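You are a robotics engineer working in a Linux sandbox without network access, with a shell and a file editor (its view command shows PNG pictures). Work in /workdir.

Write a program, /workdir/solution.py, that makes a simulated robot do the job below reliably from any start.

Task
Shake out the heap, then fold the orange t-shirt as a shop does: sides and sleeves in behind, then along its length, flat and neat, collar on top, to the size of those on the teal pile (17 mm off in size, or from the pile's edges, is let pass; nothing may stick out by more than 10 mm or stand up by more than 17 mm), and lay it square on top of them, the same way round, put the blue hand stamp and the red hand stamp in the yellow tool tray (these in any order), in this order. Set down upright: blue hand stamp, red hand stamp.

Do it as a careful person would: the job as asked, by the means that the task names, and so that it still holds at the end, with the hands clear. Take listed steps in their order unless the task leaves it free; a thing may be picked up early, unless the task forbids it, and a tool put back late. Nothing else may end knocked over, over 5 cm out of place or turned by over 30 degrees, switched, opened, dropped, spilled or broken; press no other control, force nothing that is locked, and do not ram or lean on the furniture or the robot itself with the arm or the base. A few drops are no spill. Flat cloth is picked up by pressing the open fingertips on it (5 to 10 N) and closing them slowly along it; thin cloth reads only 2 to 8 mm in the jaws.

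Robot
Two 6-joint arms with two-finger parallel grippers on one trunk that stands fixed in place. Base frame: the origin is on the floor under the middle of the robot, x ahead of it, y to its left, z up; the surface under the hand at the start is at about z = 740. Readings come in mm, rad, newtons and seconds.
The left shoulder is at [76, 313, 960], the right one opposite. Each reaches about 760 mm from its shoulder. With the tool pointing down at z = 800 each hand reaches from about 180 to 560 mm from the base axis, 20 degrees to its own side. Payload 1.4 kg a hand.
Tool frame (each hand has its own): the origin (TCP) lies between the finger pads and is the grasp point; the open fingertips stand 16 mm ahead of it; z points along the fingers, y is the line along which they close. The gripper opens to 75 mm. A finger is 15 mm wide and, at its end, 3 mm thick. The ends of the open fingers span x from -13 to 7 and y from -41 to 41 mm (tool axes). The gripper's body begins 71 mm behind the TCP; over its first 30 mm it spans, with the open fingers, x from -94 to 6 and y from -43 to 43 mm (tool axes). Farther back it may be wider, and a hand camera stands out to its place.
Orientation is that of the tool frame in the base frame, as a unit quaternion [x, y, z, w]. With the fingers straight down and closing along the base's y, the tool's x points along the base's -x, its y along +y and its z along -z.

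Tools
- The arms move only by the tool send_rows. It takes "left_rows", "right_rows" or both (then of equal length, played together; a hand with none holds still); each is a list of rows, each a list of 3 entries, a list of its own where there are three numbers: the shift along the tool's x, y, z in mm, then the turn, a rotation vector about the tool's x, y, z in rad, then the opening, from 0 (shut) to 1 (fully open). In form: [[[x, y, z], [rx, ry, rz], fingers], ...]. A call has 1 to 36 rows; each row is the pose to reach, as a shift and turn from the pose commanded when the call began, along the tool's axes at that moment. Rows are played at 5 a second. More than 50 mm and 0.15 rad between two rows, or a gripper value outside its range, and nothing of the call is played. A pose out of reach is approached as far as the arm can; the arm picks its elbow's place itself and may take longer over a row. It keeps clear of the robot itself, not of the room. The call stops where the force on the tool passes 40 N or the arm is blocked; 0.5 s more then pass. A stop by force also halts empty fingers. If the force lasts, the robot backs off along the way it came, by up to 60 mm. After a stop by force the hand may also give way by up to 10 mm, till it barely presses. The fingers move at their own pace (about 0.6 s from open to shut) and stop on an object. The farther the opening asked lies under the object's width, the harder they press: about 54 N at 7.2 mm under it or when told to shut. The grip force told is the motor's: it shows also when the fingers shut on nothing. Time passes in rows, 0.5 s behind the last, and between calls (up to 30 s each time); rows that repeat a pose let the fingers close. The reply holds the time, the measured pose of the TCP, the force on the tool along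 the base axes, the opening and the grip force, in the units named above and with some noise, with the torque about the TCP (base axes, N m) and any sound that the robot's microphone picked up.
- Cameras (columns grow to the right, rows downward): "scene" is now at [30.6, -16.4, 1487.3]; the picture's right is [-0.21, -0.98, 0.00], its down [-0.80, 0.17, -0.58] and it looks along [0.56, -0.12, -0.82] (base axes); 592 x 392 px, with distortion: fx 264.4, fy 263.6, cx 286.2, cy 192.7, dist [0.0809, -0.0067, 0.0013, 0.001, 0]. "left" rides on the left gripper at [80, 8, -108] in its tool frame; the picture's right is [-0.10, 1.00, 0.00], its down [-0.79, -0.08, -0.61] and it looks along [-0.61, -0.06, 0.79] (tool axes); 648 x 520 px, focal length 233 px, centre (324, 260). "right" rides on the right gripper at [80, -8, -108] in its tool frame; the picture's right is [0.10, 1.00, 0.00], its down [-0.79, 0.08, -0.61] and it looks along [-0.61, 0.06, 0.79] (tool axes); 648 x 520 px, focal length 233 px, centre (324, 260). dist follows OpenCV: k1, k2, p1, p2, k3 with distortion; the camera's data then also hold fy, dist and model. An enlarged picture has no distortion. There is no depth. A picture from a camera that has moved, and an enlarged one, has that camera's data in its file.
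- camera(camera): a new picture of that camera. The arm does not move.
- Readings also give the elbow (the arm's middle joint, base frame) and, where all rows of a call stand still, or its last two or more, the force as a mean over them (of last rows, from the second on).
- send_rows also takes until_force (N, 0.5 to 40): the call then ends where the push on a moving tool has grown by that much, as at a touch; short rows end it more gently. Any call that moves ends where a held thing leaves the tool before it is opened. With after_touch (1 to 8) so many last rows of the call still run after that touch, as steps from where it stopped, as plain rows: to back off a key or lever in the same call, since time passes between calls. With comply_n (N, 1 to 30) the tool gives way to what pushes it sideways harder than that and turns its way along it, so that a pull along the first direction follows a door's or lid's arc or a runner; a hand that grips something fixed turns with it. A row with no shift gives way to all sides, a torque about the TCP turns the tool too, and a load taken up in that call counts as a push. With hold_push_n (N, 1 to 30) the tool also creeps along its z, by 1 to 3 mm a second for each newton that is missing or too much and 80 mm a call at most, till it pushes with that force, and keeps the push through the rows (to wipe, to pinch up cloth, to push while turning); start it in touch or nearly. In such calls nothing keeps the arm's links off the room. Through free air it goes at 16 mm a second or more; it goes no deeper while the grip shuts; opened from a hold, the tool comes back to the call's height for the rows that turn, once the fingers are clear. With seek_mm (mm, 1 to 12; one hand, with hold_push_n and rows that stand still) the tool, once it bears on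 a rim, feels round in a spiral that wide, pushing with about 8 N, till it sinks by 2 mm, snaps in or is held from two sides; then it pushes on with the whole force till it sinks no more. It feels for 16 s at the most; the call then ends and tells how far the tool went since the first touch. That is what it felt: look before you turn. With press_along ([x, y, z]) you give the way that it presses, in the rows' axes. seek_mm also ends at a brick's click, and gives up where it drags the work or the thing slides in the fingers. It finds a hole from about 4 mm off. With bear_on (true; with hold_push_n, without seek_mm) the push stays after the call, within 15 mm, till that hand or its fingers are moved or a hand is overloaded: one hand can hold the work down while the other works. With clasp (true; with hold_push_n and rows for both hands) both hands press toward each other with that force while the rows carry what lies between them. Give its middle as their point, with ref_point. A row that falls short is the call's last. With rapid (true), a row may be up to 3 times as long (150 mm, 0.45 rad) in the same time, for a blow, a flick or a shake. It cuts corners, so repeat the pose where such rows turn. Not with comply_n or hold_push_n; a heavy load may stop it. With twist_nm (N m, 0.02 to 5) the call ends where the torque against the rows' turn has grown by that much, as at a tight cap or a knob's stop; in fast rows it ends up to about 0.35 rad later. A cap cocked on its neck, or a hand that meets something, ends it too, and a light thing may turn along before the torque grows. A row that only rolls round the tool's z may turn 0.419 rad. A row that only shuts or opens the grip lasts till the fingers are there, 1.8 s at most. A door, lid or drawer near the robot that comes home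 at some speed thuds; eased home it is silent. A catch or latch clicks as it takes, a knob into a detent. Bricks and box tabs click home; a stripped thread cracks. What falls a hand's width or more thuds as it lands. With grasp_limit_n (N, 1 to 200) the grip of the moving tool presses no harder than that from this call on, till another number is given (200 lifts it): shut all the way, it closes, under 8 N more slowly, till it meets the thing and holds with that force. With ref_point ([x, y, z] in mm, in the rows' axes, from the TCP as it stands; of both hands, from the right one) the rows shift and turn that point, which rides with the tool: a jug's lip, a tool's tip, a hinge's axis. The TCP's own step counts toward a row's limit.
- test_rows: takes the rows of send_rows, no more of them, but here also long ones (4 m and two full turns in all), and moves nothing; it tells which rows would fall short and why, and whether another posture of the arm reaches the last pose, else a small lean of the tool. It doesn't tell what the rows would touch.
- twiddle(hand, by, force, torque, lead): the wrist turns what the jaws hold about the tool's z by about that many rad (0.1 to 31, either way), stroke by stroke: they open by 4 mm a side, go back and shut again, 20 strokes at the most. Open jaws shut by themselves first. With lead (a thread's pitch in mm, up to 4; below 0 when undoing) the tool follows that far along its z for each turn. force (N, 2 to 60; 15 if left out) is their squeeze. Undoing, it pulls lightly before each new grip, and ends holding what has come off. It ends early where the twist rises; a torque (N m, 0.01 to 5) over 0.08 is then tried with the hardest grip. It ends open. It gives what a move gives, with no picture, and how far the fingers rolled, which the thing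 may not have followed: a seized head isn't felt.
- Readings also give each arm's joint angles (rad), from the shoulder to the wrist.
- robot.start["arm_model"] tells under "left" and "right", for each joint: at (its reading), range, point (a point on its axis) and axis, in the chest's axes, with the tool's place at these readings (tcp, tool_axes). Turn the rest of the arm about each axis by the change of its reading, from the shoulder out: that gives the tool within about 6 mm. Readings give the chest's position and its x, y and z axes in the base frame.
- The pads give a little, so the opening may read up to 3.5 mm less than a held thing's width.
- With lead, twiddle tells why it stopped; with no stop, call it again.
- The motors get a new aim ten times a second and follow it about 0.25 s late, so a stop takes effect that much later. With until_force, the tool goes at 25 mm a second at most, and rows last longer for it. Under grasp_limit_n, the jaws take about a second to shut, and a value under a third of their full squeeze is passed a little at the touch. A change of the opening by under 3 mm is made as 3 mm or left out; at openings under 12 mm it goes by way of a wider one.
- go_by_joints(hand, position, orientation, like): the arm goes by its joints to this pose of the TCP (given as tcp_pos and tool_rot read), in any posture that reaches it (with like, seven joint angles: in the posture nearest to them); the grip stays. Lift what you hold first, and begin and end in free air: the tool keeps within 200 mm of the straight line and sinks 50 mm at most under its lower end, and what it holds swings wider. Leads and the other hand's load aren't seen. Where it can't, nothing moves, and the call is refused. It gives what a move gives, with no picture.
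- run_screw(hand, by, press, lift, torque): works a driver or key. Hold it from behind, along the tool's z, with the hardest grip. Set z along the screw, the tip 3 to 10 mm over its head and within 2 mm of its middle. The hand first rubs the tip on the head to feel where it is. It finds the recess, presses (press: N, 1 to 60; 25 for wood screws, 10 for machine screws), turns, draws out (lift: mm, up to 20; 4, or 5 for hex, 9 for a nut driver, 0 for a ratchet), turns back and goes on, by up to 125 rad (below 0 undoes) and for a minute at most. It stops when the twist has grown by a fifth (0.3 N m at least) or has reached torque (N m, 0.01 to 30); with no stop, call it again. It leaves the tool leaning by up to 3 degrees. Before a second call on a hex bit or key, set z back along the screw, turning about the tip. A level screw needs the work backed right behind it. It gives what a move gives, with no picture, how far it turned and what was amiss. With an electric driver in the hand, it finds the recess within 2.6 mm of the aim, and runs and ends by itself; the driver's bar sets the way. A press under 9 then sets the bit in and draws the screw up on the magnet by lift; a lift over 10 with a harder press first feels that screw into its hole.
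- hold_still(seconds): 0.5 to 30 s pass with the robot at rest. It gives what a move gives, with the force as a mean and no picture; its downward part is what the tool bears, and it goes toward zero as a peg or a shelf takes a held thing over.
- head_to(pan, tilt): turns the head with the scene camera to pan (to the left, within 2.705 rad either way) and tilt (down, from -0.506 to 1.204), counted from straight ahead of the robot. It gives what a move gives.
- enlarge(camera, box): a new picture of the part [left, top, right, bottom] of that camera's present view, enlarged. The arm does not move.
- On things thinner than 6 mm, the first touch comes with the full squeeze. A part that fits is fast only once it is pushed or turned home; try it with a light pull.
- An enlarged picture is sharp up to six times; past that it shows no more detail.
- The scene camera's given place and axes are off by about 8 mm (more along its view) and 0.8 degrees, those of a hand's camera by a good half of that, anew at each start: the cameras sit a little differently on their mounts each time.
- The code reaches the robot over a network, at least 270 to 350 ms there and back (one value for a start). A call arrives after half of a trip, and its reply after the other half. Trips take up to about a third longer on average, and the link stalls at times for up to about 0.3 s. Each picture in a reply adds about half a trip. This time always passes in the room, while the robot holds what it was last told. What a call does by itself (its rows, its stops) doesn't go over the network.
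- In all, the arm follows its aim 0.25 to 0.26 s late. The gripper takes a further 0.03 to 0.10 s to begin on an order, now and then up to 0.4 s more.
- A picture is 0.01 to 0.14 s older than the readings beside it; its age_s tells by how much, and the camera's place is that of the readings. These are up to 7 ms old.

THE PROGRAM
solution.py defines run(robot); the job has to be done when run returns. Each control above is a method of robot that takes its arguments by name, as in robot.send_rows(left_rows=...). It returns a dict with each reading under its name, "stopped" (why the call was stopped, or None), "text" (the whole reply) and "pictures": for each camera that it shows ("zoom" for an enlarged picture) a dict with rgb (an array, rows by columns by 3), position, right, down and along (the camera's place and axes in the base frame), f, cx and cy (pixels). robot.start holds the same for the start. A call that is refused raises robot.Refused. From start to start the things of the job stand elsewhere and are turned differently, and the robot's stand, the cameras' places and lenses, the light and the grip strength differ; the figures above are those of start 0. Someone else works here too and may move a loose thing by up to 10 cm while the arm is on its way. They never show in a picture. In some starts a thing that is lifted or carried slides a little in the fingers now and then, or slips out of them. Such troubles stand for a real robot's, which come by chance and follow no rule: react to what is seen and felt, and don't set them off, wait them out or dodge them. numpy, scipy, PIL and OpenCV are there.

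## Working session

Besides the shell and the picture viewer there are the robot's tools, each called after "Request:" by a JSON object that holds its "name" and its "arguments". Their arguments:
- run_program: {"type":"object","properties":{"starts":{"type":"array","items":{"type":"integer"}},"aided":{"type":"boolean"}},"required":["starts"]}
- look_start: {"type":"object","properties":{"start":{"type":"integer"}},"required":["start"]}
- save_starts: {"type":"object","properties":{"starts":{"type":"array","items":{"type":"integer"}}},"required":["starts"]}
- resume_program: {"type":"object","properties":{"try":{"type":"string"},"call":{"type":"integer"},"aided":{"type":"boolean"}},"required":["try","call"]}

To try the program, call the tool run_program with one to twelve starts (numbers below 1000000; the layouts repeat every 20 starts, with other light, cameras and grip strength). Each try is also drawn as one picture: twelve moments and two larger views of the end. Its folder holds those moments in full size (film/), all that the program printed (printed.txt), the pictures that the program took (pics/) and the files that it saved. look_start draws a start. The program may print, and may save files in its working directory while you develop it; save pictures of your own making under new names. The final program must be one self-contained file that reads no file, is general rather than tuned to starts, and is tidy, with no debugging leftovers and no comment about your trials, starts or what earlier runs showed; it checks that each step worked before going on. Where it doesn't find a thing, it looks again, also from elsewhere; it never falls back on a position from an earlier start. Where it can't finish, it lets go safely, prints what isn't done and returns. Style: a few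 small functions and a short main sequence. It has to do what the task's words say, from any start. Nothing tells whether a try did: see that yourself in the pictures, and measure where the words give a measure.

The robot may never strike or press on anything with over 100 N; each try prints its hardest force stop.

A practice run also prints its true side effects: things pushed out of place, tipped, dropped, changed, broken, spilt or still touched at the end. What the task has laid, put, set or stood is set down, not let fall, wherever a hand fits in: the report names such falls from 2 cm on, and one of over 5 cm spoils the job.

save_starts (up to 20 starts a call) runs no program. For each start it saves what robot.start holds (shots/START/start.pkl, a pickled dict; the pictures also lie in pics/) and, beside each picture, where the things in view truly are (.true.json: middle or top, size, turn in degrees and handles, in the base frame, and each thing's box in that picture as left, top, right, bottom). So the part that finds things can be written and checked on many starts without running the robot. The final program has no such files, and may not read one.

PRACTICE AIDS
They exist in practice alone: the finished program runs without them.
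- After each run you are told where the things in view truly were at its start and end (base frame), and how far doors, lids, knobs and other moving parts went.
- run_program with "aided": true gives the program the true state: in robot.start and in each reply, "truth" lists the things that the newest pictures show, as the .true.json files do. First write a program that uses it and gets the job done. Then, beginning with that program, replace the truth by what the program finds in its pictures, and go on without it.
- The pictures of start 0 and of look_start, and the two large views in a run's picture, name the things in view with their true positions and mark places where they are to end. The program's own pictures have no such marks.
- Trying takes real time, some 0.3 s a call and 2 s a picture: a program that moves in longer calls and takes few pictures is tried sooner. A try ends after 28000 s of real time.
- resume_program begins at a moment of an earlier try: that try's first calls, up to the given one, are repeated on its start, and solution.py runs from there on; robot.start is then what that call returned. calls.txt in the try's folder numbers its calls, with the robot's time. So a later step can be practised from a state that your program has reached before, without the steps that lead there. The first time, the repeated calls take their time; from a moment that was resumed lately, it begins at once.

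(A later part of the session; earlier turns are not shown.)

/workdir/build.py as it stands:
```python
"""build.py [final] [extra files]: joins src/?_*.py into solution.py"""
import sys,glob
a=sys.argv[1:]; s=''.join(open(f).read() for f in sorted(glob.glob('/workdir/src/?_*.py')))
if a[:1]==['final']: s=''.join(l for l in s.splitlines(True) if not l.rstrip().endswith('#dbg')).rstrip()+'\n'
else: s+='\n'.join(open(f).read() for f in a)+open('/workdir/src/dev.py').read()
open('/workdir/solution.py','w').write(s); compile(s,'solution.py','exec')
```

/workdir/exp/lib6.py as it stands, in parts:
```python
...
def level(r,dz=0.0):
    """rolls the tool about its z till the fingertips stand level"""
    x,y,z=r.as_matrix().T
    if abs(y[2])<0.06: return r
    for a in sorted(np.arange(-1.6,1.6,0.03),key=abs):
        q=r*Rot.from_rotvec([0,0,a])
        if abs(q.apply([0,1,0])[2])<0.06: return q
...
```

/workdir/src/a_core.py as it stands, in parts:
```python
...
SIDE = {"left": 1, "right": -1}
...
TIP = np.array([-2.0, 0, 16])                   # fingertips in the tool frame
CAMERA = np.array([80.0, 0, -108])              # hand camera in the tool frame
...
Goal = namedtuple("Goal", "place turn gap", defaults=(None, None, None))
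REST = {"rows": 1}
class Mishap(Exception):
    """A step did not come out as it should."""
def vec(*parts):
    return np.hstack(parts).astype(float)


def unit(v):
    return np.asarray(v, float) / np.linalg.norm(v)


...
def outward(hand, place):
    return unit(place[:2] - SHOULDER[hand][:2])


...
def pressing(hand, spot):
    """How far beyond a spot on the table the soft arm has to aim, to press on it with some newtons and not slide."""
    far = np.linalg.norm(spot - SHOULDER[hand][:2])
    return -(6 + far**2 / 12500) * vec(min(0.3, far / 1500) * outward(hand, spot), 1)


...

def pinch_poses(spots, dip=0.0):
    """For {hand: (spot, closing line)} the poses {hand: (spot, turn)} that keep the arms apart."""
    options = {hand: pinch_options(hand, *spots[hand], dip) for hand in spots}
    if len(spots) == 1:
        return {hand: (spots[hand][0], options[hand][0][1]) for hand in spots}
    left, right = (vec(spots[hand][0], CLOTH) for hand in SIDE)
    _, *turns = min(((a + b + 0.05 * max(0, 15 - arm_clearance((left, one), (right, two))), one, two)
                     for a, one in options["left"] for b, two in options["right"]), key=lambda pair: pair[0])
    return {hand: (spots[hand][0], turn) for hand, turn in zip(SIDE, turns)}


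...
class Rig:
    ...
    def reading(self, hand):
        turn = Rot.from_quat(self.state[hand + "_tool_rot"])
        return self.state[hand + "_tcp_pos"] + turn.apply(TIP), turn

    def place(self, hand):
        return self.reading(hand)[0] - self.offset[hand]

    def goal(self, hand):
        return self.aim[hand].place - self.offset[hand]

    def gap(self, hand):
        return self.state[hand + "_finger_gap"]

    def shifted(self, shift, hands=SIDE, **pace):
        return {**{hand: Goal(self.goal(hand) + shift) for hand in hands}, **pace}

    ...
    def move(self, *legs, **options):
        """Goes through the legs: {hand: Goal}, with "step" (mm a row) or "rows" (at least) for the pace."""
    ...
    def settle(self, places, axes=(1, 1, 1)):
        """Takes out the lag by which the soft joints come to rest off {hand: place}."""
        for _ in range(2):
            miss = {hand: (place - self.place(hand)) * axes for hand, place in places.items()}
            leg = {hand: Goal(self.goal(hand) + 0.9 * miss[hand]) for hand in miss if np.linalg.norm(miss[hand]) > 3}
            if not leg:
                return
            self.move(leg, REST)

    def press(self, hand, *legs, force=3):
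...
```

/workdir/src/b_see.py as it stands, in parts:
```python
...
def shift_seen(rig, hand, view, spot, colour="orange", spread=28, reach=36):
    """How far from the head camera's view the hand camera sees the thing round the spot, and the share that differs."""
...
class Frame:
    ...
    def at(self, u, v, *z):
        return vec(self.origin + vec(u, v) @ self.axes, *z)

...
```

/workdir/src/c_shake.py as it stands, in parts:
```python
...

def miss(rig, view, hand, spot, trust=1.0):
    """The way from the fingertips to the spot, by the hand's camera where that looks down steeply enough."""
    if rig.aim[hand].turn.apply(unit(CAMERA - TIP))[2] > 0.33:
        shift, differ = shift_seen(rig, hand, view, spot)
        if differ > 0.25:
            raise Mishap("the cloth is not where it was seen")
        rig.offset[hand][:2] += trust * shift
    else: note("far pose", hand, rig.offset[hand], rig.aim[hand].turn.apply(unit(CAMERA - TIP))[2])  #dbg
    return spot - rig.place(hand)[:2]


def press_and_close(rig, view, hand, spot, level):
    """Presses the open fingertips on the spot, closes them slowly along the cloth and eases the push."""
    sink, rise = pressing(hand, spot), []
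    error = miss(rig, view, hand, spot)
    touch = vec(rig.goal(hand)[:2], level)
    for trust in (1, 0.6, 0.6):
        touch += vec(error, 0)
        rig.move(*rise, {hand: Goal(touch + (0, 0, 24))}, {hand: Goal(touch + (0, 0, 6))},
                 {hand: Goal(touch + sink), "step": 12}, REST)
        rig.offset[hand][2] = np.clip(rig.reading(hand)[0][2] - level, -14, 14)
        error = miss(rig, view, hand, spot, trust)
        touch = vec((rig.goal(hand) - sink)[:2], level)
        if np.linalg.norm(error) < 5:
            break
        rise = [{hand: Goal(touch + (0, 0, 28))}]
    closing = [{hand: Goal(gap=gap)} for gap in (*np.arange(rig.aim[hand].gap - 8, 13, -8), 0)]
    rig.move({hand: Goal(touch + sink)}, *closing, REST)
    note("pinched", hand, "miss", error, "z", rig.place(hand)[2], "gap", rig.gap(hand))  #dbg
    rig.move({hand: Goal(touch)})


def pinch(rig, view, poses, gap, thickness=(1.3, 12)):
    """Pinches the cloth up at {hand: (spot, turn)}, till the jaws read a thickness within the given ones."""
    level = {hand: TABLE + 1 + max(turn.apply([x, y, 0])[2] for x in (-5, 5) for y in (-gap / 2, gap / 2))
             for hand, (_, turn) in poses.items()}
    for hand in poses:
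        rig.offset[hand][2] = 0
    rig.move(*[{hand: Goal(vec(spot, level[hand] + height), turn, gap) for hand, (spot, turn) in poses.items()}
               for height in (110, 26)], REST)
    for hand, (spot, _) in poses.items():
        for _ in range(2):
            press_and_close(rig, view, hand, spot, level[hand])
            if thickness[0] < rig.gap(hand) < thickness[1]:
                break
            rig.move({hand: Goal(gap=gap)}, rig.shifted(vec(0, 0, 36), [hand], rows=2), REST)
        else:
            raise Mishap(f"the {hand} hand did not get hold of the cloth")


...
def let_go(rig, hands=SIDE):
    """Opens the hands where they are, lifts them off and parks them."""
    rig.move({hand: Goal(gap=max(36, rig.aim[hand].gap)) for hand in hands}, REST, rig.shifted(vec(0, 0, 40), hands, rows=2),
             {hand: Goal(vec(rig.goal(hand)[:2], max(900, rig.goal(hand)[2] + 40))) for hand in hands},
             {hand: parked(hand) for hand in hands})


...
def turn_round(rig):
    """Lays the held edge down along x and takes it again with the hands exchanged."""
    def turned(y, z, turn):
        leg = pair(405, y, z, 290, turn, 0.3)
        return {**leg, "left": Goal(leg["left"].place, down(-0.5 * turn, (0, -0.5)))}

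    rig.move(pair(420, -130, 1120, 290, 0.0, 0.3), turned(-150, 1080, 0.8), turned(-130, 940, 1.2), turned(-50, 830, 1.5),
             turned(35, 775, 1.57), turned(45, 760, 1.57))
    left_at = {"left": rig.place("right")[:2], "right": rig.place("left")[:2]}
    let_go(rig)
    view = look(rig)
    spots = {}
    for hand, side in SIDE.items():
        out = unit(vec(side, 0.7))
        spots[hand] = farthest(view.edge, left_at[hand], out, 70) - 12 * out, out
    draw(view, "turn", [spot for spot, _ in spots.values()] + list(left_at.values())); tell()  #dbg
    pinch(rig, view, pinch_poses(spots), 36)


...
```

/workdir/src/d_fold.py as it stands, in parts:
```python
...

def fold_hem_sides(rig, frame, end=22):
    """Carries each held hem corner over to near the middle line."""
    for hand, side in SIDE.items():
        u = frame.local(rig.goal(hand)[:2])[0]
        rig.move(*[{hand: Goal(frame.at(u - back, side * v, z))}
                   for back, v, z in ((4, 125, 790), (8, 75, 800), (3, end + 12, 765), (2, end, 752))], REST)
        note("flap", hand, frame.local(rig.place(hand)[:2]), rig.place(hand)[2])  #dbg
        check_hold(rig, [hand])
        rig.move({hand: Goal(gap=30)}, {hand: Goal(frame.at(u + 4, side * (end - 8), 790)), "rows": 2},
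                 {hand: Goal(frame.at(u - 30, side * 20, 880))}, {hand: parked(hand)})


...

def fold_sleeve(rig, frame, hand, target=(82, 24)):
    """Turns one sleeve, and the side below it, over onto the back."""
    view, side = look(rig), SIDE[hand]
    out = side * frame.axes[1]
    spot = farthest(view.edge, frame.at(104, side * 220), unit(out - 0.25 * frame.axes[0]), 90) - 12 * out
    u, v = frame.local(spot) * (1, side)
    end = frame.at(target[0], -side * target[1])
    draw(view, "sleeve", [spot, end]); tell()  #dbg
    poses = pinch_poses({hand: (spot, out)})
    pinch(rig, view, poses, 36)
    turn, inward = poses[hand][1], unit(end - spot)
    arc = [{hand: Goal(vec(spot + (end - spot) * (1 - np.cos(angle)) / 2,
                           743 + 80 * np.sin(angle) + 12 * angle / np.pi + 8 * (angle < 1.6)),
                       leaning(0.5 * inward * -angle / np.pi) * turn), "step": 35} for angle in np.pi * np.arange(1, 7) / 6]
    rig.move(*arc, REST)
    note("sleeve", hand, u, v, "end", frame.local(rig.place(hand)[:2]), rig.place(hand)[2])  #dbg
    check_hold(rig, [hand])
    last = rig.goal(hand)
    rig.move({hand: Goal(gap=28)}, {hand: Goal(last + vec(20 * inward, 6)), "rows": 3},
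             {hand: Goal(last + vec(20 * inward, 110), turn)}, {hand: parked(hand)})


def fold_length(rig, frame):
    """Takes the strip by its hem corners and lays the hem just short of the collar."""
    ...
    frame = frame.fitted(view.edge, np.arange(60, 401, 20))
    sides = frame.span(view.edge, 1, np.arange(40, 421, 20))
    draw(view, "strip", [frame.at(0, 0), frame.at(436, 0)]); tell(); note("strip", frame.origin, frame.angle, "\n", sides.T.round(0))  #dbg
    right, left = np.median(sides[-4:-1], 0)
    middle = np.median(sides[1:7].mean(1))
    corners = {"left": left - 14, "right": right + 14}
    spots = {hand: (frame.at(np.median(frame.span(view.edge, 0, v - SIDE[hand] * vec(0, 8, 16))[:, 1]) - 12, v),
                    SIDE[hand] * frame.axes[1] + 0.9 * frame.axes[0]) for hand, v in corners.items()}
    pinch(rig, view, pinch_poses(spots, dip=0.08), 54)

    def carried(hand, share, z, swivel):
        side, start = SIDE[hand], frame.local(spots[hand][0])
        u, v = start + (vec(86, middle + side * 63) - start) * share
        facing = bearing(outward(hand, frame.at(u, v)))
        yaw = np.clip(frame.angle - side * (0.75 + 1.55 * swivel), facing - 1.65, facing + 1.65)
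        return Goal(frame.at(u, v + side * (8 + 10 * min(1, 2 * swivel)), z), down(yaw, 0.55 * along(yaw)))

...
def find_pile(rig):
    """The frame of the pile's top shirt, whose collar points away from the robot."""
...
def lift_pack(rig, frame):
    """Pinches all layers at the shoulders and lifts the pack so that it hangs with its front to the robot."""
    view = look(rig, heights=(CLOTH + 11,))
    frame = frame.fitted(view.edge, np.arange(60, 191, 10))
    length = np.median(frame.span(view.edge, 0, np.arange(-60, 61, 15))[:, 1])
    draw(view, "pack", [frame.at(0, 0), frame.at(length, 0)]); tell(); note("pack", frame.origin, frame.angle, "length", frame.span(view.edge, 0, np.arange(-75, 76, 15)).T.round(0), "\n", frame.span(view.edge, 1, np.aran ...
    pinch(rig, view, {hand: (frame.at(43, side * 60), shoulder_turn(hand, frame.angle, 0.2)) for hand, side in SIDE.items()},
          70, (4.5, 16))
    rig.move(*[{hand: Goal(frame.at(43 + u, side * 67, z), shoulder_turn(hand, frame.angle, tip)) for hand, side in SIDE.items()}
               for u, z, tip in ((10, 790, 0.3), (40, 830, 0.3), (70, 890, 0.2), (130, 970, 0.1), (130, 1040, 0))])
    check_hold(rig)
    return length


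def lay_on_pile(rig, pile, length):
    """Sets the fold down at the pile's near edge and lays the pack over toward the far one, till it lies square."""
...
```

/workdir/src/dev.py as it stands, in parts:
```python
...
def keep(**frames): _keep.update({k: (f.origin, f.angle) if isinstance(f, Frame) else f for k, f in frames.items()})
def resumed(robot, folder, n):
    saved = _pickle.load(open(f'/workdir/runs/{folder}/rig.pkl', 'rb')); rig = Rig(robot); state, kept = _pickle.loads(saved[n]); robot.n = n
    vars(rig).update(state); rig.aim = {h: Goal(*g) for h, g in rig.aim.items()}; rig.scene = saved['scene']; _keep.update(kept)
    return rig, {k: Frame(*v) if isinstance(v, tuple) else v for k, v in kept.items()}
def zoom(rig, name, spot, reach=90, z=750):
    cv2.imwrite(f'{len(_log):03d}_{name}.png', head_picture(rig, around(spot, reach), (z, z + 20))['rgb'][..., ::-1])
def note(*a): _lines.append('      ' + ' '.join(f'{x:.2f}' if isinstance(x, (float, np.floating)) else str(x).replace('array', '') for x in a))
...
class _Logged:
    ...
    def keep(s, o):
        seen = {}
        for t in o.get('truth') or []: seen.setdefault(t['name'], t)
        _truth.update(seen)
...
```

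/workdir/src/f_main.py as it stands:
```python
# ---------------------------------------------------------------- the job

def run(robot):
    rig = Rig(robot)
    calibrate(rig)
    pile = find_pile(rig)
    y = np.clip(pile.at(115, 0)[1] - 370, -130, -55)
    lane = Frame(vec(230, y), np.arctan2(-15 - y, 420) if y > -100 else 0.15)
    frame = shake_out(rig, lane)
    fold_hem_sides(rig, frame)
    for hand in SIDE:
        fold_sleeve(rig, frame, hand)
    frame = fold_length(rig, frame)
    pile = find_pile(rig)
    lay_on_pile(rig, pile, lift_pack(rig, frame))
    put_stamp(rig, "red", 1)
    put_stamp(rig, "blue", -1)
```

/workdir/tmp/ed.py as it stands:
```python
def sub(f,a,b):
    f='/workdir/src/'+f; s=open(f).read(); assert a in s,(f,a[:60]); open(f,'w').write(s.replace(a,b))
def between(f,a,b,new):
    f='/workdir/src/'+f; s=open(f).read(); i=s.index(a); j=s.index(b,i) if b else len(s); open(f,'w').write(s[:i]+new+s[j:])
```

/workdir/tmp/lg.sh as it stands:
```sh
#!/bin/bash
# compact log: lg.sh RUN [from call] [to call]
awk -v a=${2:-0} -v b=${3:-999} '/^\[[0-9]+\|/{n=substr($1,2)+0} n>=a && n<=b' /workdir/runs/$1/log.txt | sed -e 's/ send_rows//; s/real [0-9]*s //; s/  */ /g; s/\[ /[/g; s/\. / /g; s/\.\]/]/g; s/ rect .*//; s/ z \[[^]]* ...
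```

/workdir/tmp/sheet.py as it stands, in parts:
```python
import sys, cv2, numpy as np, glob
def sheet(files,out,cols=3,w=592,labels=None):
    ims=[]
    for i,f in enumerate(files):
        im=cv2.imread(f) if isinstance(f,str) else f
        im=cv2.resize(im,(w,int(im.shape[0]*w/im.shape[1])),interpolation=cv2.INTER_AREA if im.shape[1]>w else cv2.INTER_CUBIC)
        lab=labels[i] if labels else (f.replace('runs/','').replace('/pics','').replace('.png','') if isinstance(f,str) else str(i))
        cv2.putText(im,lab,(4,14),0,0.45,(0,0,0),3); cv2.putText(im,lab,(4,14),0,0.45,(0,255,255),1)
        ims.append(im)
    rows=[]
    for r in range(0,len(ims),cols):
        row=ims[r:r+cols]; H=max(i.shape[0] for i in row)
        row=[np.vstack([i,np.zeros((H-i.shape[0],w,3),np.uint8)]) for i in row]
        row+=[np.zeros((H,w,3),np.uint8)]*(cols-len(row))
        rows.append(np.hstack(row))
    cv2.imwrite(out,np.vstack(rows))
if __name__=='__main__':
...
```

Request:
{"name": "run_program", "arguments": {"starts": [9,15,18,32,35,38,49,52,55]}}

```text
start 9: the program ran to its end; ended at 49 s after 35 calls; force stops 0; side effects: te shirt is still touched; picture: runs/044_start9/film.png
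truly, at the start (base frame, mm): orange t-shirt middle [334.0, -258.0, 772.0], its own corners (two of the hem, then the upper outer ends) [[330.0, -179.0, 741.0], [338.0, -251.0, 741.0], [236.0, -307.0, 741.0], [411.0, -203.0, 741.0]], the middle of its top edge [312.0, -342.0, 745.0], 21% lying open; blue hand stamp middle [523.0, 226.0, 771.0], turned -86.0 degrees; tray top [564.0, 343.0, 753.0], turned -86.0 degrees; red hand stamp middle [612.0, 233.0, 771.0], turned -86.0 degrees; folded teal t-shirt middle [313.0, 332.0, 780.0], turned -86.0 degrees; folded teal t-shirt middle [307.0, 337.0, 759.0], turned -89.0 degrees; shirt pile ware board middle [310.0, 335.0, 744.0], turned -87.0 degrees; class ware board middle [566.0, 310.0, 744.0], turned -86.0 degrees; yellow tool tray middle [564.0, 343.0, 764.0], turned -86.0 degrees
truly, at the end (base frame, mm): orange t-shirt middle [371.0, -81.0, 1066.0], its own corners (two of the hem, then the upper outer ends) [[351.0, 56.0, 868.0], [368.0, -252.0, 886.0], [376.0, -300.0, 1160.0], [361.0, 152.0, 1162.0]], the middle of its top edge [391.0, -73.0, 1051.0], 16% lying open; blue hand stamp middle [523.0, 226.0, 771.0], turned -86.0 degrees; tray top [564.0, 343.0, 753.0], turned -86.0 degrees; red hand stamp middle [612.0, 233.0, 771.0], turned -86.0 degrees; folded teal t-shirt middle [313.0, 332.0, 780.0], turned -86.0 degrees

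start 15: the program ran to its end; ended at 71 s after 41 calls; force stops 0; side effects: te shirt is still touched; picture: runs/044_start15/film.png
truly, at the start (base frame, mm): orange t-shirt middle [334.0, -258.0, 772.0], its own corners (two of the hem, then the upper outer ends) [[330.0, -179.0, 741.0], [339.0, -251.0, 741.0], [236.0, -307.0, 741.0], [411.0, -203.0, 741.0]], the middle of its top edge [312.0, -342.0, 745.0], 21% lying open; blue hand stamp middle [531.0, 266.0, 771.0], turned -112.0 degrees; tray top [621.0, 352.0, 753.0], turned -112.0 degrees; red hand stamp middle [614.0, 232.0, 771.0], turned -112.0 degrees; folded teal t-shirt middle [328.0, 289.0, 780.0], turned -88.0 degrees; folded teal t-shirt middle [322.0, 295.0, 759.0], turned -91.0 degrees; shirt pile ware board middle [325.0, 292.0, 744.0], turned -89.0 degrees
truly, at the end (base frame, mm): orange t-shirt middle [410.0, -93.0, 1045.0], its own corners (two of the hem, then the upper outer ends) [[408.0, 47.0, 850.0], [408.0, -257.0, 866.0], [413.0, -304.0, 1169.0], [429.0, 126.0, 1149.0]], the middle of its top edge [441.0, -106.0, 1032.0], 20% lying open; blue hand stamp middle [531.0, 266.0, 771.0], turned -112.0 degrees; tray top [621.0, 352.0, 753.0], turned -112.0 degrees; red hand stamp middle [614.0, 232.0, 771.0], turned -112.0 degrees; folded teal t-shirt middle [328.0, 289.0, 780.0], turned -88.0 degrees

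start 18: the program ran to its end; ended at 64 s after 41 calls; force stops 0; side effects: te shirt is still touched; picture: runs/044_start18/film.png
truly, at the start (base frame, mm): orange t-shirt middle [334.0, -258.0, 772.0], its own corners (two of the hem, then the upper outer ends) [[330.0, -179.0, 741.0], [338.0, -251.0, 741.0], [236.0, -307.0, 741.0], [411.0, -203.0, 741.0]], the middle of its top edge [312.0, -342.0, 745.0], 21% lying open; blue hand stamp middle [531.0, 231.0, 771.0], turned -87.0 degrees; tray top [576.0, 347.0, 753.0], turned -87.0 degrees; red hand stamp middle [621.0, 235.0, 771.0], turned -87.0 degrees; folded teal t-shirt middle [324.0, 314.0, 780.0], turned -87.0 degrees; folded teal t-shirt middle [318.0, 319.0, 759.0], turned -89.0 degrees; shirt pile ware board middle [321.0, 317.0, 744.0], turned -88.0 degrees; yellow tool tray middle [576.0, 347.0, 764.0], turned -87.0 degrees; class ware board middle [577.0, 314.0, 744.0], turned -87.0 degrees
truly, at the end (base frame, mm): orange t-shirt middle [425.0, -98.0, 1072.0], its own corners (two of the hem, then the upper outer ends) [[410.0, 29.0, 868.0], [417.0, -274.0, 899.0], [416.0, -300.0, 1184.0], [431.0, 135.0, 1169.0]], the middle of its top edge [464.0, -93.0, 1063.0], 19% lying open; blue hand stamp middle [531.0, 231.0, 771.0], turned -87.0 degrees; tray top [576.0, 347.0, 753.0], turned -87.0 degrees; red hand stamp middle [621.0, 235.0, 771.0], turned -87.0 degrees

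start 32: the program ran to its end; ended at 69 s after 39 calls; force stops 0; side effects: te shirt is still touched; picture: runs/044_start32/film.png
truly, at the start (base frame, mm): orange t-shirt middle [334.0, -258.0, 772.0], its own corners (two of the hem, then the upper outer ends) [[330.0, -179.0, 741.0], [338.0, -251.0, 741.0], [236.0, -307.0, 741.0], [411.0, -203.0, 741.0]], the middle of its top edge [312.0, -342.0, 745.0], 21% lying open; blue hand stamp middle [522.0, 243.0, 771.0], turned -96.0 degrees; tray top [583.0, 351.0, 753.0], turned -96.0 degrees; red hand stamp middle [611.0, 234.0, 771.0], turned -96.0 degrees; folded teal t-shirt middle [324.0, 328.0, 780.0], turned -92.0 degrees; folded teal t-shirt middle [318.0, 334.0, 759.0], turned -94.0 degrees; shirt pile ware board middle [321.0, 331.0, 744.0], turned -93.0 degrees; yellow tool tray middle [583.0, 351.0, 764.0], turned -96.0 degrees; class ware board middle [580.0, 318.0, 744.0], turned -96.0 degrees
truly, at the end (base frame, mm): orange t-shirt middle [398.0, -95.0, 1057.0], its own corners (two of the hem, then the upper outer ends) [[392.0, 45.0, 864.0], [396.0, -260.0, 878.0], [398.0, -309.0, 1169.0], [405.0, 130.0, 1141.0]], the middle of its top edge [406.0, -97.0, 1036.0], 16% lying open; blue hand stamp middle [522.0, 243.0, 771.0], turned -96.0 degrees; tray top [583.0, 351.0, 753.0], turned -96.0 degrees; red hand stamp middle [611.0, 234.0, 771.0], turned -96.0 degrees

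start 35: the program ran to its end; ended at 45 s after 28 calls; force stops 0; side effects: none; picture: runs/044_start35/film.png
truly, at the start (base frame, mm): orange t-shirt middle [334.0, -258.0, 772.0], its own corners (two of the hem, then the upper outer ends) [[330.0, -179.0, 741.0], [338.0, -251.0, 741.0], [236.0, -307.0, 741.0], [411.0, -203.0, 741.0]], the middle of its top edge [312.0, -342.0, 745.0], 21% lying open; blue hand stamp middle [531.0, 266.0, 771.0], turned -112.0 degrees; tray top [621.0, 351.0, 753.0], turned -112.0 degrees; red hand stamp middle [614.0, 232.0, 771.0], turned -112.0 degrees; folded teal t-shirt middle [328.0, 289.0, 780.0], turned -88.0 degrees; folded teal t-shirt middle [322.0, 294.0, 759.0], turned -91.0 degrees; shirt pile ware board middle [325.0, 292.0, 744.0], turned -89.0 degrees
truly, at the end (base frame, mm): orange t-shirt middle [338.0, -260.0, 770.0], its own corners (two of the hem, then the upper outer ends) [[329.0, -178.0, 742.0], [338.0, -251.0, 741.0], [236.0, -307.0, 741.0], [423.0, -212.0, 741.0]], the middle of its top edge [307.0, -344.0, 745.0], 22% lying open; blue hand stamp middle [531.0, 266.0, 771.0], turned -112.0 degrees; tray top [621.0, 351.0, 753.0], turned -112.0 degrees; red hand stamp middle [614.0, 232.0, 771.0], turned -112.0 degrees

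start 38: the program ran to its end; ended at 50 s after 35 calls; force stops 0; side effects: te shirt is still touched; picture: runs/044_start38/film.png
truly, at the start (base frame, mm): orange t-shirt middle [334.0, -258.0, 772.0], its own corners (two of the hem, then the upper outer ends) [[330.0, -179.0, 741.0], [338.0, -251.0, 741.0], [236.0, -307.0, 741.0], [411.0, -203.0, 741.0]], the middle of its top edge [312.0, -342.0, 745.0], 21% lying open; blue hand stamp middle [531.0, 231.0, 771.0], turned -87.0 degrees; tray top [576.0, 347.0, 753.0], turned -87.0 degrees; red hand stamp middle [621.0, 235.0, 771.0], turned -87.0 degrees; folded teal t-shirt middle [324.0, 314.0, 780.0], turned -87.0 degrees; folded teal t-shirt middle [318.0, 319.0, 759.0], turned -89.0 degrees; shirt pile ware board middle [321.0, 317.0, 744.0], turned -88.0 degrees; yellow tool tray middle [576.0, 347.0, 764.0], turned -87.0 degrees; class ware board middle [577.0, 314.0, 744.0], turned -87.0 degrees
truly, at the end (base frame, mm): orange t-shirt middle [394.0, -105.0, 1067.0], its own corners (two of the hem, then the upper outer ends) [[380.0, 26.0, 867.0], [391.0, -278.0, 893.0], [389.0, -316.0, 1169.0], [397.0, 122.0, 1167.0]], the middle of its top edge [411.0, -100.0, 1049.0], 17% lying open; blue hand stamp middle [531.0, 231.0, 771.0], turned -87.0 degrees; tray top [576.0, 347.0, 753.0], turned -87.0 degrees; red hand stamp middle [621.0, 235.0, 771.0], turned -87.0 degrees; folded teal t-shirt middle [324.0, 314.0, 780.0], turned -87.0 degrees

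start 49: the program ran to its end; ended at 59 s after 35 calls; force stops 0; side effects: te shirt is still touched; picture: runs/044_start49/film.png
truly, at the start (base frame, mm): orange t-shirt middle [334.0, -258.0, 772.0], its own corners (two of the hem, then the upper outer ends) [[330.0, -179.0, 741.0], [339.0, -251.0, 741.0], [236.0, -307.0, 741.0], [411.0, -203.0, 741.0]], the middle of its top edge [312.0, -342.0, 745.0], 21% lying open; blue hand stamp middle [523.0, 226.0, 771.0], turned -85.0 degrees; tray top [563.0, 343.0, 753.0], turned -85.0 degrees; red hand stamp middle [612.0, 233.0, 771.0], turned -85.0 degrees; folded teal t-shirt middle [313.0, 332.0, 780.0], turned -86.0 degrees; folded teal t-shirt middle [307.0, 337.0, 759.0], turned -89.0 degrees; shirt pile ware board middle [310.0, 335.0, 744.0], turned -87.0 degrees; yellow tool tray middle [563.0, 343.0, 764.0], turned -85.0 degrees; class ware board middle [566.0, 310.0, 744.0], turned -85.0 degrees
truly, at the end (base frame, mm): orange t-shirt middle [413.0, -94.0, 1061.0], its own corners (two of the hem, then the upper outer ends) [[397.0, 32.0, 860.0], [409.0, -269.0, 893.0], [417.0, -296.0, 1166.0], [407.0, 135.0, 1155.0]], the middle of its top edge [460.0, -89.0, 1042.0], 19% lying open; blue hand stamp middle [523.0, 226.0, 771.0], turned -85.0 degrees; tray top [563.0, 343.0, 753.0], turned -85.0 degrees; red hand stamp middle [612.0, 233.0, 771.0], turned -85.0 degrees; folded teal t-shirt middle [313.0, 332.0, 780.0], turned -86.0 degrees

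start 52: the program ran to its end; ended at 47 s after 26 calls; force stops 0; side effects: none; picture: runs/044_start52/film.png
truly, at the start (base frame, mm): orange t-shirt middle [334.0, -258.0, 772.0], its own corners (two of the hem, then the upper outer ends) [[330.0, -179.0, 741.0], [338.0, -251.0, 741.0], [236.0, -307.0, 741.0], [411.0, -203.0, 741.0]], the middle of its top edge [312.0, -342.0, 745.0], 21% lying open; blue hand stamp middle [522.0, 243.0, 771.0], turned -96.0 degrees; tray top [583.0, 351.0, 753.0], turned -96.0 degrees; red hand stamp middle [611.0, 234.0, 771.0], turned -96.0 degrees; folded teal t-shirt middle [324.0, 328.0, 780.0], turned -92.0 degrees; folded teal t-shirt middle [318.0, 334.0, 759.0], turned -94.0 degrees; shirt pile ware board middle [321.0, 331.0, 744.0], turned -93.0 degrees; yellow tool tray middle [583.0, 351.0, 764.0], turned -96.0 degrees; class ware board middle [580.0, 318.0, 744.0], turned -96.0 degrees
truly, at the end (base frame, mm): orange t-shirt middle [337.0, -258.0, 770.0], its own corners (two of the hem, then the upper outer ends) [[329.0, -177.0, 741.0], [338.0, -251.0, 741.0], [236.0, -307.0, 741.0], [425.0, -205.0, 741.0]], the middle of its top edge [309.0, -344.0, 745.0], 22% lying open; blue hand stamp middle [522.0, 243.0, 771.0], turned -96.0 degrees; tray top [583.0, 351.0, 753.0], turned -96.0 degrees; red hand stamp middle [611.0, 234.0, 771.0], turned -96.0 degrees

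start 55: the program ran to its end; ended at 48 s after 30 calls; force stops 0; side effects: te shirt is still touched; picture: runs/044_start55/film.png
truly, at the start (base frame, mm): orange t-shirt middle [334.0, -258.0, 772.0], its own corners (two of the hem, then the upper outer ends) [[330.0, -179.0, 741.0], [339.0, -251.0, 741.0], [236.0, -307.0, 741.0], [411.0, -203.0, 741.0]], the middle of its top edge [312.0, -342.0, 745.0], 21% lying open; blue hand stamp middle [531.0, 266.0, 771.0], turned -112.0 degrees; tray top [621.0, 352.0, 753.0], turned -112.0 degrees; red hand stamp middle [614.0, 232.0, 771.0], turned -112.0 degrees; folded teal t-shirt middle [328.0, 289.0, 780.0], turned -88.0 degrees; folded teal t-shirt middle [322.0, 295.0, 759.0], turned -91.0 degrees; shirt pile ware board middle [325.0, 292.0, 744.0], turned -89.0 degrees
truly, at the end (base frame, mm): orange t-shirt middle [337.0, -259.0, 771.0], its own corners (two of the hem, then the upper outer ends) [[330.0, -179.0, 741.0], [339.0, -251.0, 741.0], [236.0, -307.0, 741.0], [426.0, -214.0, 741.0]], the middle of its top edge [310.0, -342.0, 745.0], 21% lying open; blue hand stamp middle [531.0, 266.0, 771.0], turned -112.0 degrees; tray top [621.0, 352.0, 753.0], turned -112.0 degrees; red hand stamp middle [614.0, 232.0, 771.0], turned -112.0 degrees
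```

```bash
cd /workdir; for r in $(ls runs | grep ^044); do echo "$r $(grep VARIANT runs/$r/log.txt) $(grep -E 'pinched|far pose|lifted [0-9]' runs/$r/log.txt | sed 's/pinched//; s/miss//; s/  */ /g' | tr -d '\n' | cut -c1-300)"; done; bash tmp/lg.sh 044_start35 10 40 200;  bash tmp/lg.sh 044_start55 10 40 200
```

```text
044_start15       VARIANT 27 9 0.10  left [ 6. -1.2] z 742.44 gap 0.00 left [-2. 3.7] z 743.44 gap 1.80 right [2.2 2. ] z 744.96 gap 2.30 lifted 1.60 2.20
044_start18       VARIANT 30 13 0.05  left [ 3.1 -1.1] z 741.54 gap 0.00 left [-1.3 4.2] z 743.42 gap 1.80 right [ 0.3 -0.6] z 744.61 gap 4.40 lifted 1.80 2.80
044_start32       VARIANT 30 13 0.05  left [-2.5 2. ] z 743.93 gap 1.00 left [-1.4 3.4] z 743.43 gap 2.00 right [-2.4 -0.8] z 743.93 gap 3.80 lifted 1.80 3.60
044_start35       VARIANT 27 9 0.10  left [ 2.3 -4.1] z 744.34 gap 0.00 left [0.2 0.8] z 744.28 gap 1.20
044_start38       VARIANT 36 11 0.10  left [3.6 1.5] z 744.17 gap 2.30 right [-0.1 -0.3] z 744.31 gap 2.30 lifted 2.30 2.30
044_start49       VARIANT 36 11 0.10  left [1.1 2.4] z 745.12 gap 2.50 right [-0.3 0.7] z 744.44 gap 2.50 lifted 2.50 2.50
044_start52       VARIANT 30 13 0.05  left [ 3.2 -3.8] z 743.97 gap 1.10 left [-1.6 -3.6] z 744.11 gap 1.10
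044_start55       VARIANT 27 9 0.10  left [ 0.2 -2.4] z 744.50 gap 1.10 left [-20.8 11.3] z 744.43 gap 1.30
044_start9       VARIANT 36 11 0.10  left [-6.8 7.2] z 745.84 gap 2.20 right [3. 0.3] z 744.02 gap 2.20 lifted 2.20 2.20

[10|4] t=17.3  | l goal [416 -191 770] err [2.9 -0.8 9.7] F [0.3 -0.4 0.6] gap 27.1 | r goal [223 -309 771] err [1.1 -0.9 1.7] F [-0.3 0.7 0.8] gap 26.9 | register left [7.5 -1.5] differ 0.024 offset 
[12|5] t=20.3  | l goal [407 -181 709] err [18.1 -25.5 39.4] F [2.6 -2.2 8.6] gap 27.1 | register left [9 -4.5] differ 0.045 offset [7.5 -1.5 4 ] hand off spot [-0 -11.5]
[14|6] t=23.7  | l goal [398 -165 709] err [15.6 -23.5 33.8] F [1.6 -2.2 7.2] gap 27.1 | register left [1.5 -6 ] differ 0.051 offset [16.5 -6 2.5] hand off spot [-4 8]
[16|7] t=27.1  | l goal [400 -167 709] err [16 -23.9 35.3] F [1.7 -1.3 7.3] gap 27.1 | register left [4.5 -7.5] differ 0.060 offset [17.4 -9.6 2.4] hand off spot [-4.1 7.1]
[18|8] t=29.7  | l goal [398 -163 709] err [14.8 -25.5 35.6] F [-0.2 -0.8 6.1] gap 0.0 | pinched left miss [2.3 -4.1] z 744.34 gap 0.00
[19|9] t=30.9  | l goal [404 -171 744] err [-1 -4.1 9.6] F [-4.1 4 0.9] gap 0.0
[20|10] t=33.2  | l goal [404 -171 780] err [-2.6 -2.2 -7.6] F [2.7 -1.4 -0.7] gap 26.9 | register left [3 -1.5] differ 0.023 offset [20.1 -14.1 2.4] hand off spot [-17.7 18.7]
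[22|11] t=36.2  | l goal [412 -180 709] err [8.9 -19 37.1] F [-1.3 1 5.3] gap 26.9 | register left [4.5 3 ] differ 0.040 offset [23.1 -15.6 4.1] hand off spot [0.8 -11.1]
[24|12] t=39.5  | l goal [407 -172 709] err [7.8 -18.9 34 ] F [-1.2 0.9 7 ] gap 26.9 | register left [-1.5 1.5] differ 0.049 offset [27.6 -12.6 2.8] hand off spot [0.4 -1.4]
[26|13] t=42.0  | l goal [408 -173 709] err [8 -19.4 35.5] F [-0.6 0.2 4.9] gap 1.2 | pinched left miss [0.2 0.8] z 744.28 gap 1.20
[27|14] t=43.1  | l goal [414 -181 744] err [-0.4 -8.6 1.8] F [-1.7 2.7 0.3] gap 1.2
[28|15] t=45.1  | l goal [414 -181 780] err [-8.5 2.7 -20.3] F [0 -0.6 -0.2] gap 27.1 |Traceback (most recent call last): | File "solution.py",line 1014,in run | try: _run(_Logged(robot)) | ~~~~^^^^^^

[10|4] t=16.9  | l goal [426 -193 770] err [5.4 -0.2 12.2] F [0.6 -0.4 0.6] gap 27.2 | r goal [230 -305 771] err [1.4 -3.1 2.7] F [-0.1 -0.3 1.3] gap 27.2 | register left [-3 0] differ 0.023 offset [0
[12|5] t=19.8  | l goal [414 -184 708] err [21.2 -25.2 39.5] F [2.4 -1.9 7.7] gap 27.2 | register left [13.5 -7.5] differ 0.053 offset [-3 0 3.3] hand off spot [-4.2 -8.7]
[14|6] t=23.1  | l goal [405 -168 708] err [14.5 -24.8 35.3] F [0.4 -0.2 6.6] gap 27.2 | register left [4.5 -4.5] differ 0.074 offset [10.5 -7.5 2.5] hand off spot [-11.2 4.9]
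[16|7] t=26.6  | l goal [412 -169 708] err [13.4 -23.3 36.3] F [0.9 -1.6 7.5] gap 27.2 | register left [-1.5 -1.5] differ 0.060 offset [13.2 -10.2 2.6] hand off spot [0.4 3 ]
[18|8] t=29.3  | l goal [413 -168 708] err [12.1 -24.6 36.3] F [-0.1 -0.2 5.3] gap 1.1 | pinched left miss [0.2 -2.4] z 744.50 gap 1.10
[19|9] t=30.4  | l goal [419 -176 744] err [-2.2 -5 6.9] F [-0.9 1.5 -0.1] gap 1.1
[20|10] t=32.3  | l goal [419 -176 780] err [-8.9 3.4 -22.3] F [0.5 -0.2 -1.1] gap 27.0 | register left [1.5 1.5] differ 0.050 offset [12.3 -11.1 2.6] hand off spot [-17.6 18.9]
[22|11] t=35.1  | l goal [429 -188 708] err [8.8 -17.6 36.8] F [-3 3.2 5.4] gap 27.0 | register left [1.5 1.5] differ 0.059 offset [13.8 -9.6 3.2] hand off spot [9.7 -13.8]
[24|12] t=38.5  | l goal [417 -176 708] err [14.6 -24.7 35.4] F [2.2 -2.9 6.5] gap 27.2 | register left [0 1.5] differ 0.097 offset [15.3 -8.1 2.4] hand off spot [5.8 -8.6]
[26|13] t=41.9  | l goal [412 -169 708] err [15.6 -26.1 36.5] F [1.3 -2.8 7.2] gap 27.2 | register left [-33 16.5] differ 0.111 offset [15.3 -7.2 2.7] hand off spot [34 -17.9]
[28|14] t=44.5  | l goal [431 -179 708] err [14.4 -26.5 36.2] F [1.1 -1.6 5.3] gap 1.3 | pinched left miss [-20.8 11.3] z 744.43 gap 1.30
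[29|15] t=45.6  | l goal [438 -187 744] err [-2.3 -4.6 8.8] F [-5.2 5.4 0.5] gap 1.3
[30|16] t=47.5  | l goal [438 -187 780] err [-7.6 2.5 -19.3] F [-0.8 0.3 -1.3] gap 27.4 |Traceback (most recent call last): | File "solution.py",line 1014,in run | try: _run(_Logged(robot)) | ~~~~^^^^
```

```bash
cd /workdir && head -3 runs/042_start12/calls.txt; tail -4 runs/042_start12/calls.txt; python3 - <<'E'
import sys; sys.path.insert(0,'tmp')
from ed import *
sub('a_core.py','return -(6 + far**2 / 12500) * vec(min(0.3, far / 1500) * outward(hand, spot), 1)','return -(6 + far**2 / 15000) * vec(min(0.55, (far / 830)**2) * outward(hand, spot), 1)')
sub('c_shake.py','''        for _ in range(2):
            press_and_close(rig, view, hand, spot, level[hand])
            if thickness[0] < rig.gap(hand) < thickness[1]:
                break
            rig.move({hand: Goal(gap=gap)}, rig.shifted(vec(0, 0, 36), [hand], rows=2), REST)
        else:
            raise''','''        press_and_close(rig, view, hand, spot, level[hand])
        if not thickness[0] < rig.gap(hand) < thickness[1]:
            raise''')
sub('c_shake.py','touch += vec(error, 0)','touch += vec(error * (0.75 if rise else 1), 0)')
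sub('c_shake.py','if np.linalg.norm(error) < 5:','if np.linalg.norm(error) < 6:')
sub('a_core.py','def pinch_poses(spots, dip=0.0):','def pinch_poses(spots, dip=0.09):')
sub('d_fold.py','pinch_poses(spots, dip=0.08), 54','pinch_poses(spots), 54')
s=open('src/c_shake.py').read().replace('pinch_poses(spots), 36)','pinch_poses(spots), 38)'); open('src/c_shake.py','w').write(s)
s=open('src/d_fold.py').read(); a=s.index('def fold_hem_sides'); b=s.index('def fold_sleeve'); s=s[:a]+s[b:]; s=s.replace('poses, 36)','poses, 38)'); open('src/d_fold.py','w').write(s)
sub('f_main.py','    fold_hem_sides(rig, frame)\n','    let_go(rig)\n')
E
cat > exp/e5.py <<'E'
def experiment(robot):
    rig, kept = resumed(robot, '041_start12', 33); frame = kept['frame']
    for hand in SIDE:
        fold_sleeve(rig, frame, hand, (72, 22))
    zoom(rig, 'z_strip', frame.at(220, 0), 250)
    frame = fold_length(rig, frame); keep(frame=frame)
    zoom(rig, 'z_pack', frame.at(120, 0), 150)
    pile = find_pile(rig)
    lay_on_pile(rig, pile, lift_pack(rig, frame))
    zoom(rig, 'z_final', pile.at(115, 0), 150, 800)
E
python3 build.py exp/e5.py
```

```text
1 3.1 s send_rows
2 3.6 s camera
3 4.2 s camera
70 147.6 s send_rows
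71 152.3 s send_rows
72 152.7 s enlarge
73 153.2 s enlarge
```

Request:
{"name": "resume_program", "arguments": {"try": "041_start12", "call": 53, "aided": true}}

```text
start 12: the program ran to its end; ended at 181 s after 32 calls; force stops 1, the hardest at 40 N; side effects: te shirt is still touched; picture: runs/045_start12/film.png
truly, at the start (base frame, mm): orange t-shirt middle [334.0, -258.0, 772.0], its own corners (two of the hem, then the upper outer ends) [[330.0, -179.0, 741.0], [339.0, -251.0, 741.0], [236.0, -307.0, 741.0], [411.0, -203.0, 741.0]], the middle of its top edge [312.0, -342.0, 745.0], 21% lying open; blue hand stamp middle [522.0, 244.0, 771.0], turned -96.0 degrees; tray top [583.0, 351.0, 753.0], turned -96.0 degrees; red hand stamp middle [611.0, 234.0, 771.0], turned -96.0 degrees; folded teal t-shirt middle [323.0, 328.0, 780.0], turned -91.0 degrees; folded teal t-shirt middle [318.0, 334.0, 759.0], turned -94.0 degrees; shirt pile ware board middle [321.0, 331.0, 744.0], turned -93.0 degrees; yellow tool tray middle [583.0, 351.0, 764.0], turned -96.0 degrees; class ware board middle [580.0, 318.0, 744.0], turned -96.0 degrees
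truly, at the end (base frame, mm): orange t-shirt middle [424.0, -38.0, 747.0], its own corners (two of the hem, then the upper outer ends) [[636.0, 34.0, 748.0], [635.0, -121.0, 759.0], [301.0, -23.0, 764.0], [299.0, -82.0, 752.0]], the middle of its top edge [233.0, -48.0, 743.0], 53% lying open; blue hand stamp middle [522.0, 244.0, 771.0], turned -96.0 degrees; tray top [583.0, 351.0, 753.0], turned -96.0 degrees; red hand stamp middle [611.0, 234.0, 771.0], turned -96.0 degrees; class ware board middle [580.0, 318.0, 744.0], turned -96.0 degrees; yellow tool tray middle [583.0, 351.0, 764.0], turned -96.0 degrees; folded teal t-shirt middle [324.0, 328.0, 780.0], turned -91.0 degrees; shirt pile ware board middle [321.0, 331.0, 744.0], turned -93.0 degrees; folded teal t-shirt middle [318.0, 334.0, 759.0], turned -94.0 degrees
```

```bash
cd /workdir && bash tmp/lg.sh 045_start12 0 60 330 | sed 's/offset [^]]*]//' | cut -c1-300; python3 tmp/sheet.py 3 560 runs/045_start12/*z_strip.png runs/045_start12/film/1[01]*
```

```text
 | truth [[629,137,742],[661,-158,744],[333,-284,753],[281,187,745]] neck [226.0,-62.0,742.0] open 0.98 top 760.00
[2|34] t=115.8  | l goal [300 190 770] err [2.6 4.1 3.4] F [-1 0.1 0.9] gap 37.8 | register left [-3 3] differ 0.026  hand off spot [5.6 1.1]
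[4|35] t=118.4  | l goal [296 187 733] err [4.8 3 10.1] F [0.7 1 6.7] gap 38.1 | register left [0 0] differ 0.030  hand off spot [1.2 -0.7]
[6|36] t=121.1  | l goal [296 187 733] err [3 -1.4 10.6] F [0.4 1 7.5] gap 3.1 | pinched left miss [-1.2 0.7] z 743.88 gap 3.10
[7|37] t=122.2  | l goal [297 186 744] err [0.8 -0.7 1.3] F [1.2 -0.2 2.2] gap 2.9
[8|38] t=125.7  | l goal [300 -64 755] err [-1.1 3 7.2] F [-1.3 1.7 0.6] gap 2.9 | sleeve left 100.10 231.04 end [71.3 -18.9] 762.21
[9|39] t=131.2  | l goal [250 520 965] err [-5.4 -3.4 0.8] F [-0.7 -1.4 -2.5] gap 75.0 | truth [[627,41,746],[655,-154,744],[333,-283,750],[288,-93,755]] neck [224.0,-57.0,742.0] open 0.73 top 768.00
[11|40] t=134.3  | r goal [353 -268 769] err [4.4 0.2 0.6] F [-1.2 -0.2 0 ] gap 37.6 | register right [-9 -9] differ 0.013  hand off spot [13.4 9.2]
[13|41] t=136.8  | r goal [347 -269 731] err [5.4 1.3 9.2] F [0 -1.1 9.5] gap 37.6 | register right [-1.5 -1.5] differ 0.024  hand off spot [1.1 2.4]
[15|42] t=139.6  | r goal [349 -267 731] err [5.4 5.1 11.5] F [-0.4 -0.2 12.6] gap 2.9 | pinched right miss [-1.1 -2.4] z 742.46 gap 2.90
[16|43] t=140.7  | r goal [350 -267 743] err [3.2 5.2 0.6] F [0.1 1 4.2] gap 2.9
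[17|44] t=144.2  | r goal [295 -21 755] err [1.9 2.4 -1 ] F [-0.8 -1.6 0.2] gap 2.6 | sleeve right 102.40 230.54 end [74.2 24.2] 753.96
[18|45] t=148.9  | r goal [305 -400 965] err [0.7 1.6 -4.9] F [-0.6 1.3 -2.2] gap 74.4 | truth [[625,33,746],[631,-121,756],[285,-29,764],[284,-89,751]] neck [220.0,-53.0,742.0] open 0.53 top 773.00 | strip [218.6 -43.7] 0.05  | [[-104 -103 -103 -102 -99 -96 -93 -91 -87 -85 -80 -84 -87 -91 -95 -97 -
[21|46] t=155.0  | l goal [638 57 771] err [1.2 4.7 10.2] F [-2.8 1.2 1.3] gap 53.9 | r goal [629 -114 771] err [5.5 -0.2 7.1] F [0.1 0.7 0.8] gap 54.3 | far pose left [-11.4 -7.8 0 ] 0.33
[22|47] t=157.3  | l goal [620 59 713] err [23.2 -7.3 31.9] F [1.8 -0.9 6.9] gap 53.9 | far pose left [-11.4 -7.8 -0.3] 0.33
[23|48] t=160.0  | l goal [616 63 713] err [23.5 -12 31.7] F [1.6 0.9 6.2] gap 54.1 | far pose left [-11.4 -7.8 -0.8] 0.33
[24|49] t=162.8  | l goal [615 67 713] err [20.3 -13.7 31.8] F [-1.5 0.7 5.6] gap 54.1 | far pose left [-11.4 -7.8 -1.2] 0.33
[25|50] t=170.7  | l goal [615 67 713] err [18.5 -18.2 33.6] F [0.7 -0.6 5.5] gap 3.1 | pinched left miss [2.8 3.2] z 746.45 gap 3.10
[26|51] t=171.9  | l goal [631 60 745] err [-1.9 -6.5 7.6] F [-6.1 2.7 0.9] gap 3.1 | register right [22.5 1.5] differ 0.089  hand off spot [-18.6 -1.4]
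[28|52] t=174.8  | r goal [611 -119 715] err [16.4 5.1 34.4] F [-1.9 -1.2 11.9] gap 54.1 | register right [7.5 -15 ] differ 0.124  hand off spot [-9.8 15.2]
[30|53] t=178.1  | r goal [610 -115 715] err [15.5 7.9 30.5] F [-0.2 -0.8 8.9] gap 54.1 | register right [-21 -6] differ 0.128  hand off spot [17.6 12.6]
[32|54] t=180.8 ['stopped in row 6 (right hand): the force on the tool passed its limit at 40 N (the readings are from after the stop); the commanded pose is now the measured one'] | r goal [616 -119 715] err [13.3 10.9 31.8] F [-0.6 0.2 0.6] gap 54.3 |Traceback (most recent call last): | File "solu
```

View /workdir/tmp/s.png

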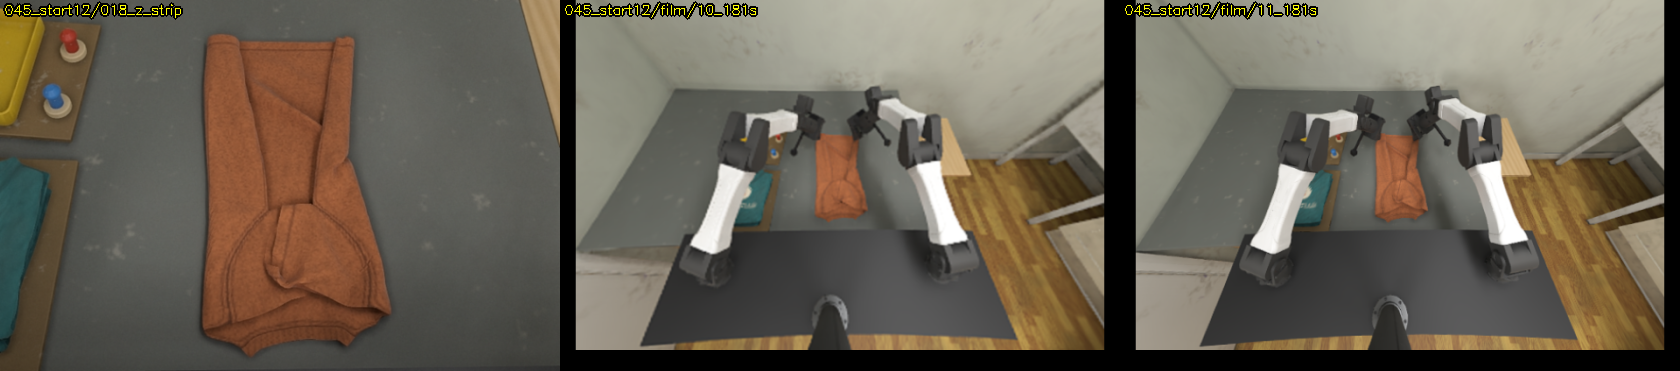

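```bash
cd /workdir && python3 - <<'E'
import sys; sys.path.insert(0,'tmp')
from ed import *
sub('a_core.py','return -(6 + far**2 / 15000) * vec(min(0.55, (far / 830)**2) * outward(hand, spot), 1)','return -(3.5 + far**2 / 19000) * vec(min(0.5, (far / 850)**2) * outward(hand, spot), 1)')
s=open('src/c_shake.py').read()
a=s.index('def miss(rig'); b=s.index('def pinch(rig')
new='''def press_and_close(rig, view, hand, spot, level):
    """Presses the open fingertips on the spot and closes them slowly; with a view, the hand's camera guides them."""
    def miss(trust):
        if view:
            shift, differ = shift_seen(rig, hand, view, spot)
            if differ > 0.25:
                raise Mishap("the cloth is not where it was seen")
            rig.offset[hand][:2] += trust * shift
        return vec(spot - rig.place(hand)[:2], 0)

    sink, rise, error = pressing(hand, spot), [], miss(1)
    touch = vec(rig.goal(hand)[:2], level)
    for trust in (1, 0.6, 0.6):
        touch += error * (0.75 if rise else 1)
        rig.move(*rise, {hand: Goal(touch + (0, 0, 24))}, {hand: Goal(touch + (0, 0, 9))},
                 {hand: Goal(touch + sink), "step": 5}, REST)
        rig.offset[hand][2] = np.clip(rig.reading(hand)[0][2] - level, -14, 14)
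        error = miss(trust)
        touch = vec((rig.goal(hand) - sink)[:2], level)
        if np.linalg.norm(error) < 6 or not view:
            break
        rise = [{hand: Goal(touch + (0, 0, 28))}]
    closing = [{hand: Goal(gap=gap)} for gap in (*np.arange(rig.aim[hand].gap - 9, 13, -9), 0)]
    rig.move({hand: Goal(touch + sink), "step": 5}, *closing, REST, {hand: Goal(touch)})
    note("pinched", hand, "miss", error, "z", rig.place(hand)[2], "gap", rig.gap(hand), "offset", rig.offset[hand], "view", rig.aim[hand].turn.apply(unit(CAMERA - TIP))[2])  #dbg


'''
s=s[:a]+new+s[b:]
s=s.replace('''    for hand, (spot, _) in poses.items():
        press_and_close(rig, view, hand, spot, level[hand])''','''    for hand, (spot, turn) in poses.items():
        steep = turn.apply(unit(CAMERA - TIP))[2] > 0.33
        press_and_close(rig, view if steep else None, hand, spot, level[hand])''')
open('src/c_shake.py','w').write(s)
sub('d_fold.py','pinch(rig, view, pinch_poses(spots), 54)','pinch(rig, None, pinch_poses(spots), 54)')
sub('d_fold.py','pinch(rig, view, {hand: (frame.at(43','pinch(rig, None, {hand: (frame.at(43')
sub('d_fold.py','target=(82, 24)','target=(84, 24)')
E
sed -i 's/, (72, 22))/)/' exp/e5.py; python3 build.py exp/e5.py
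```

```text
(no output)
```

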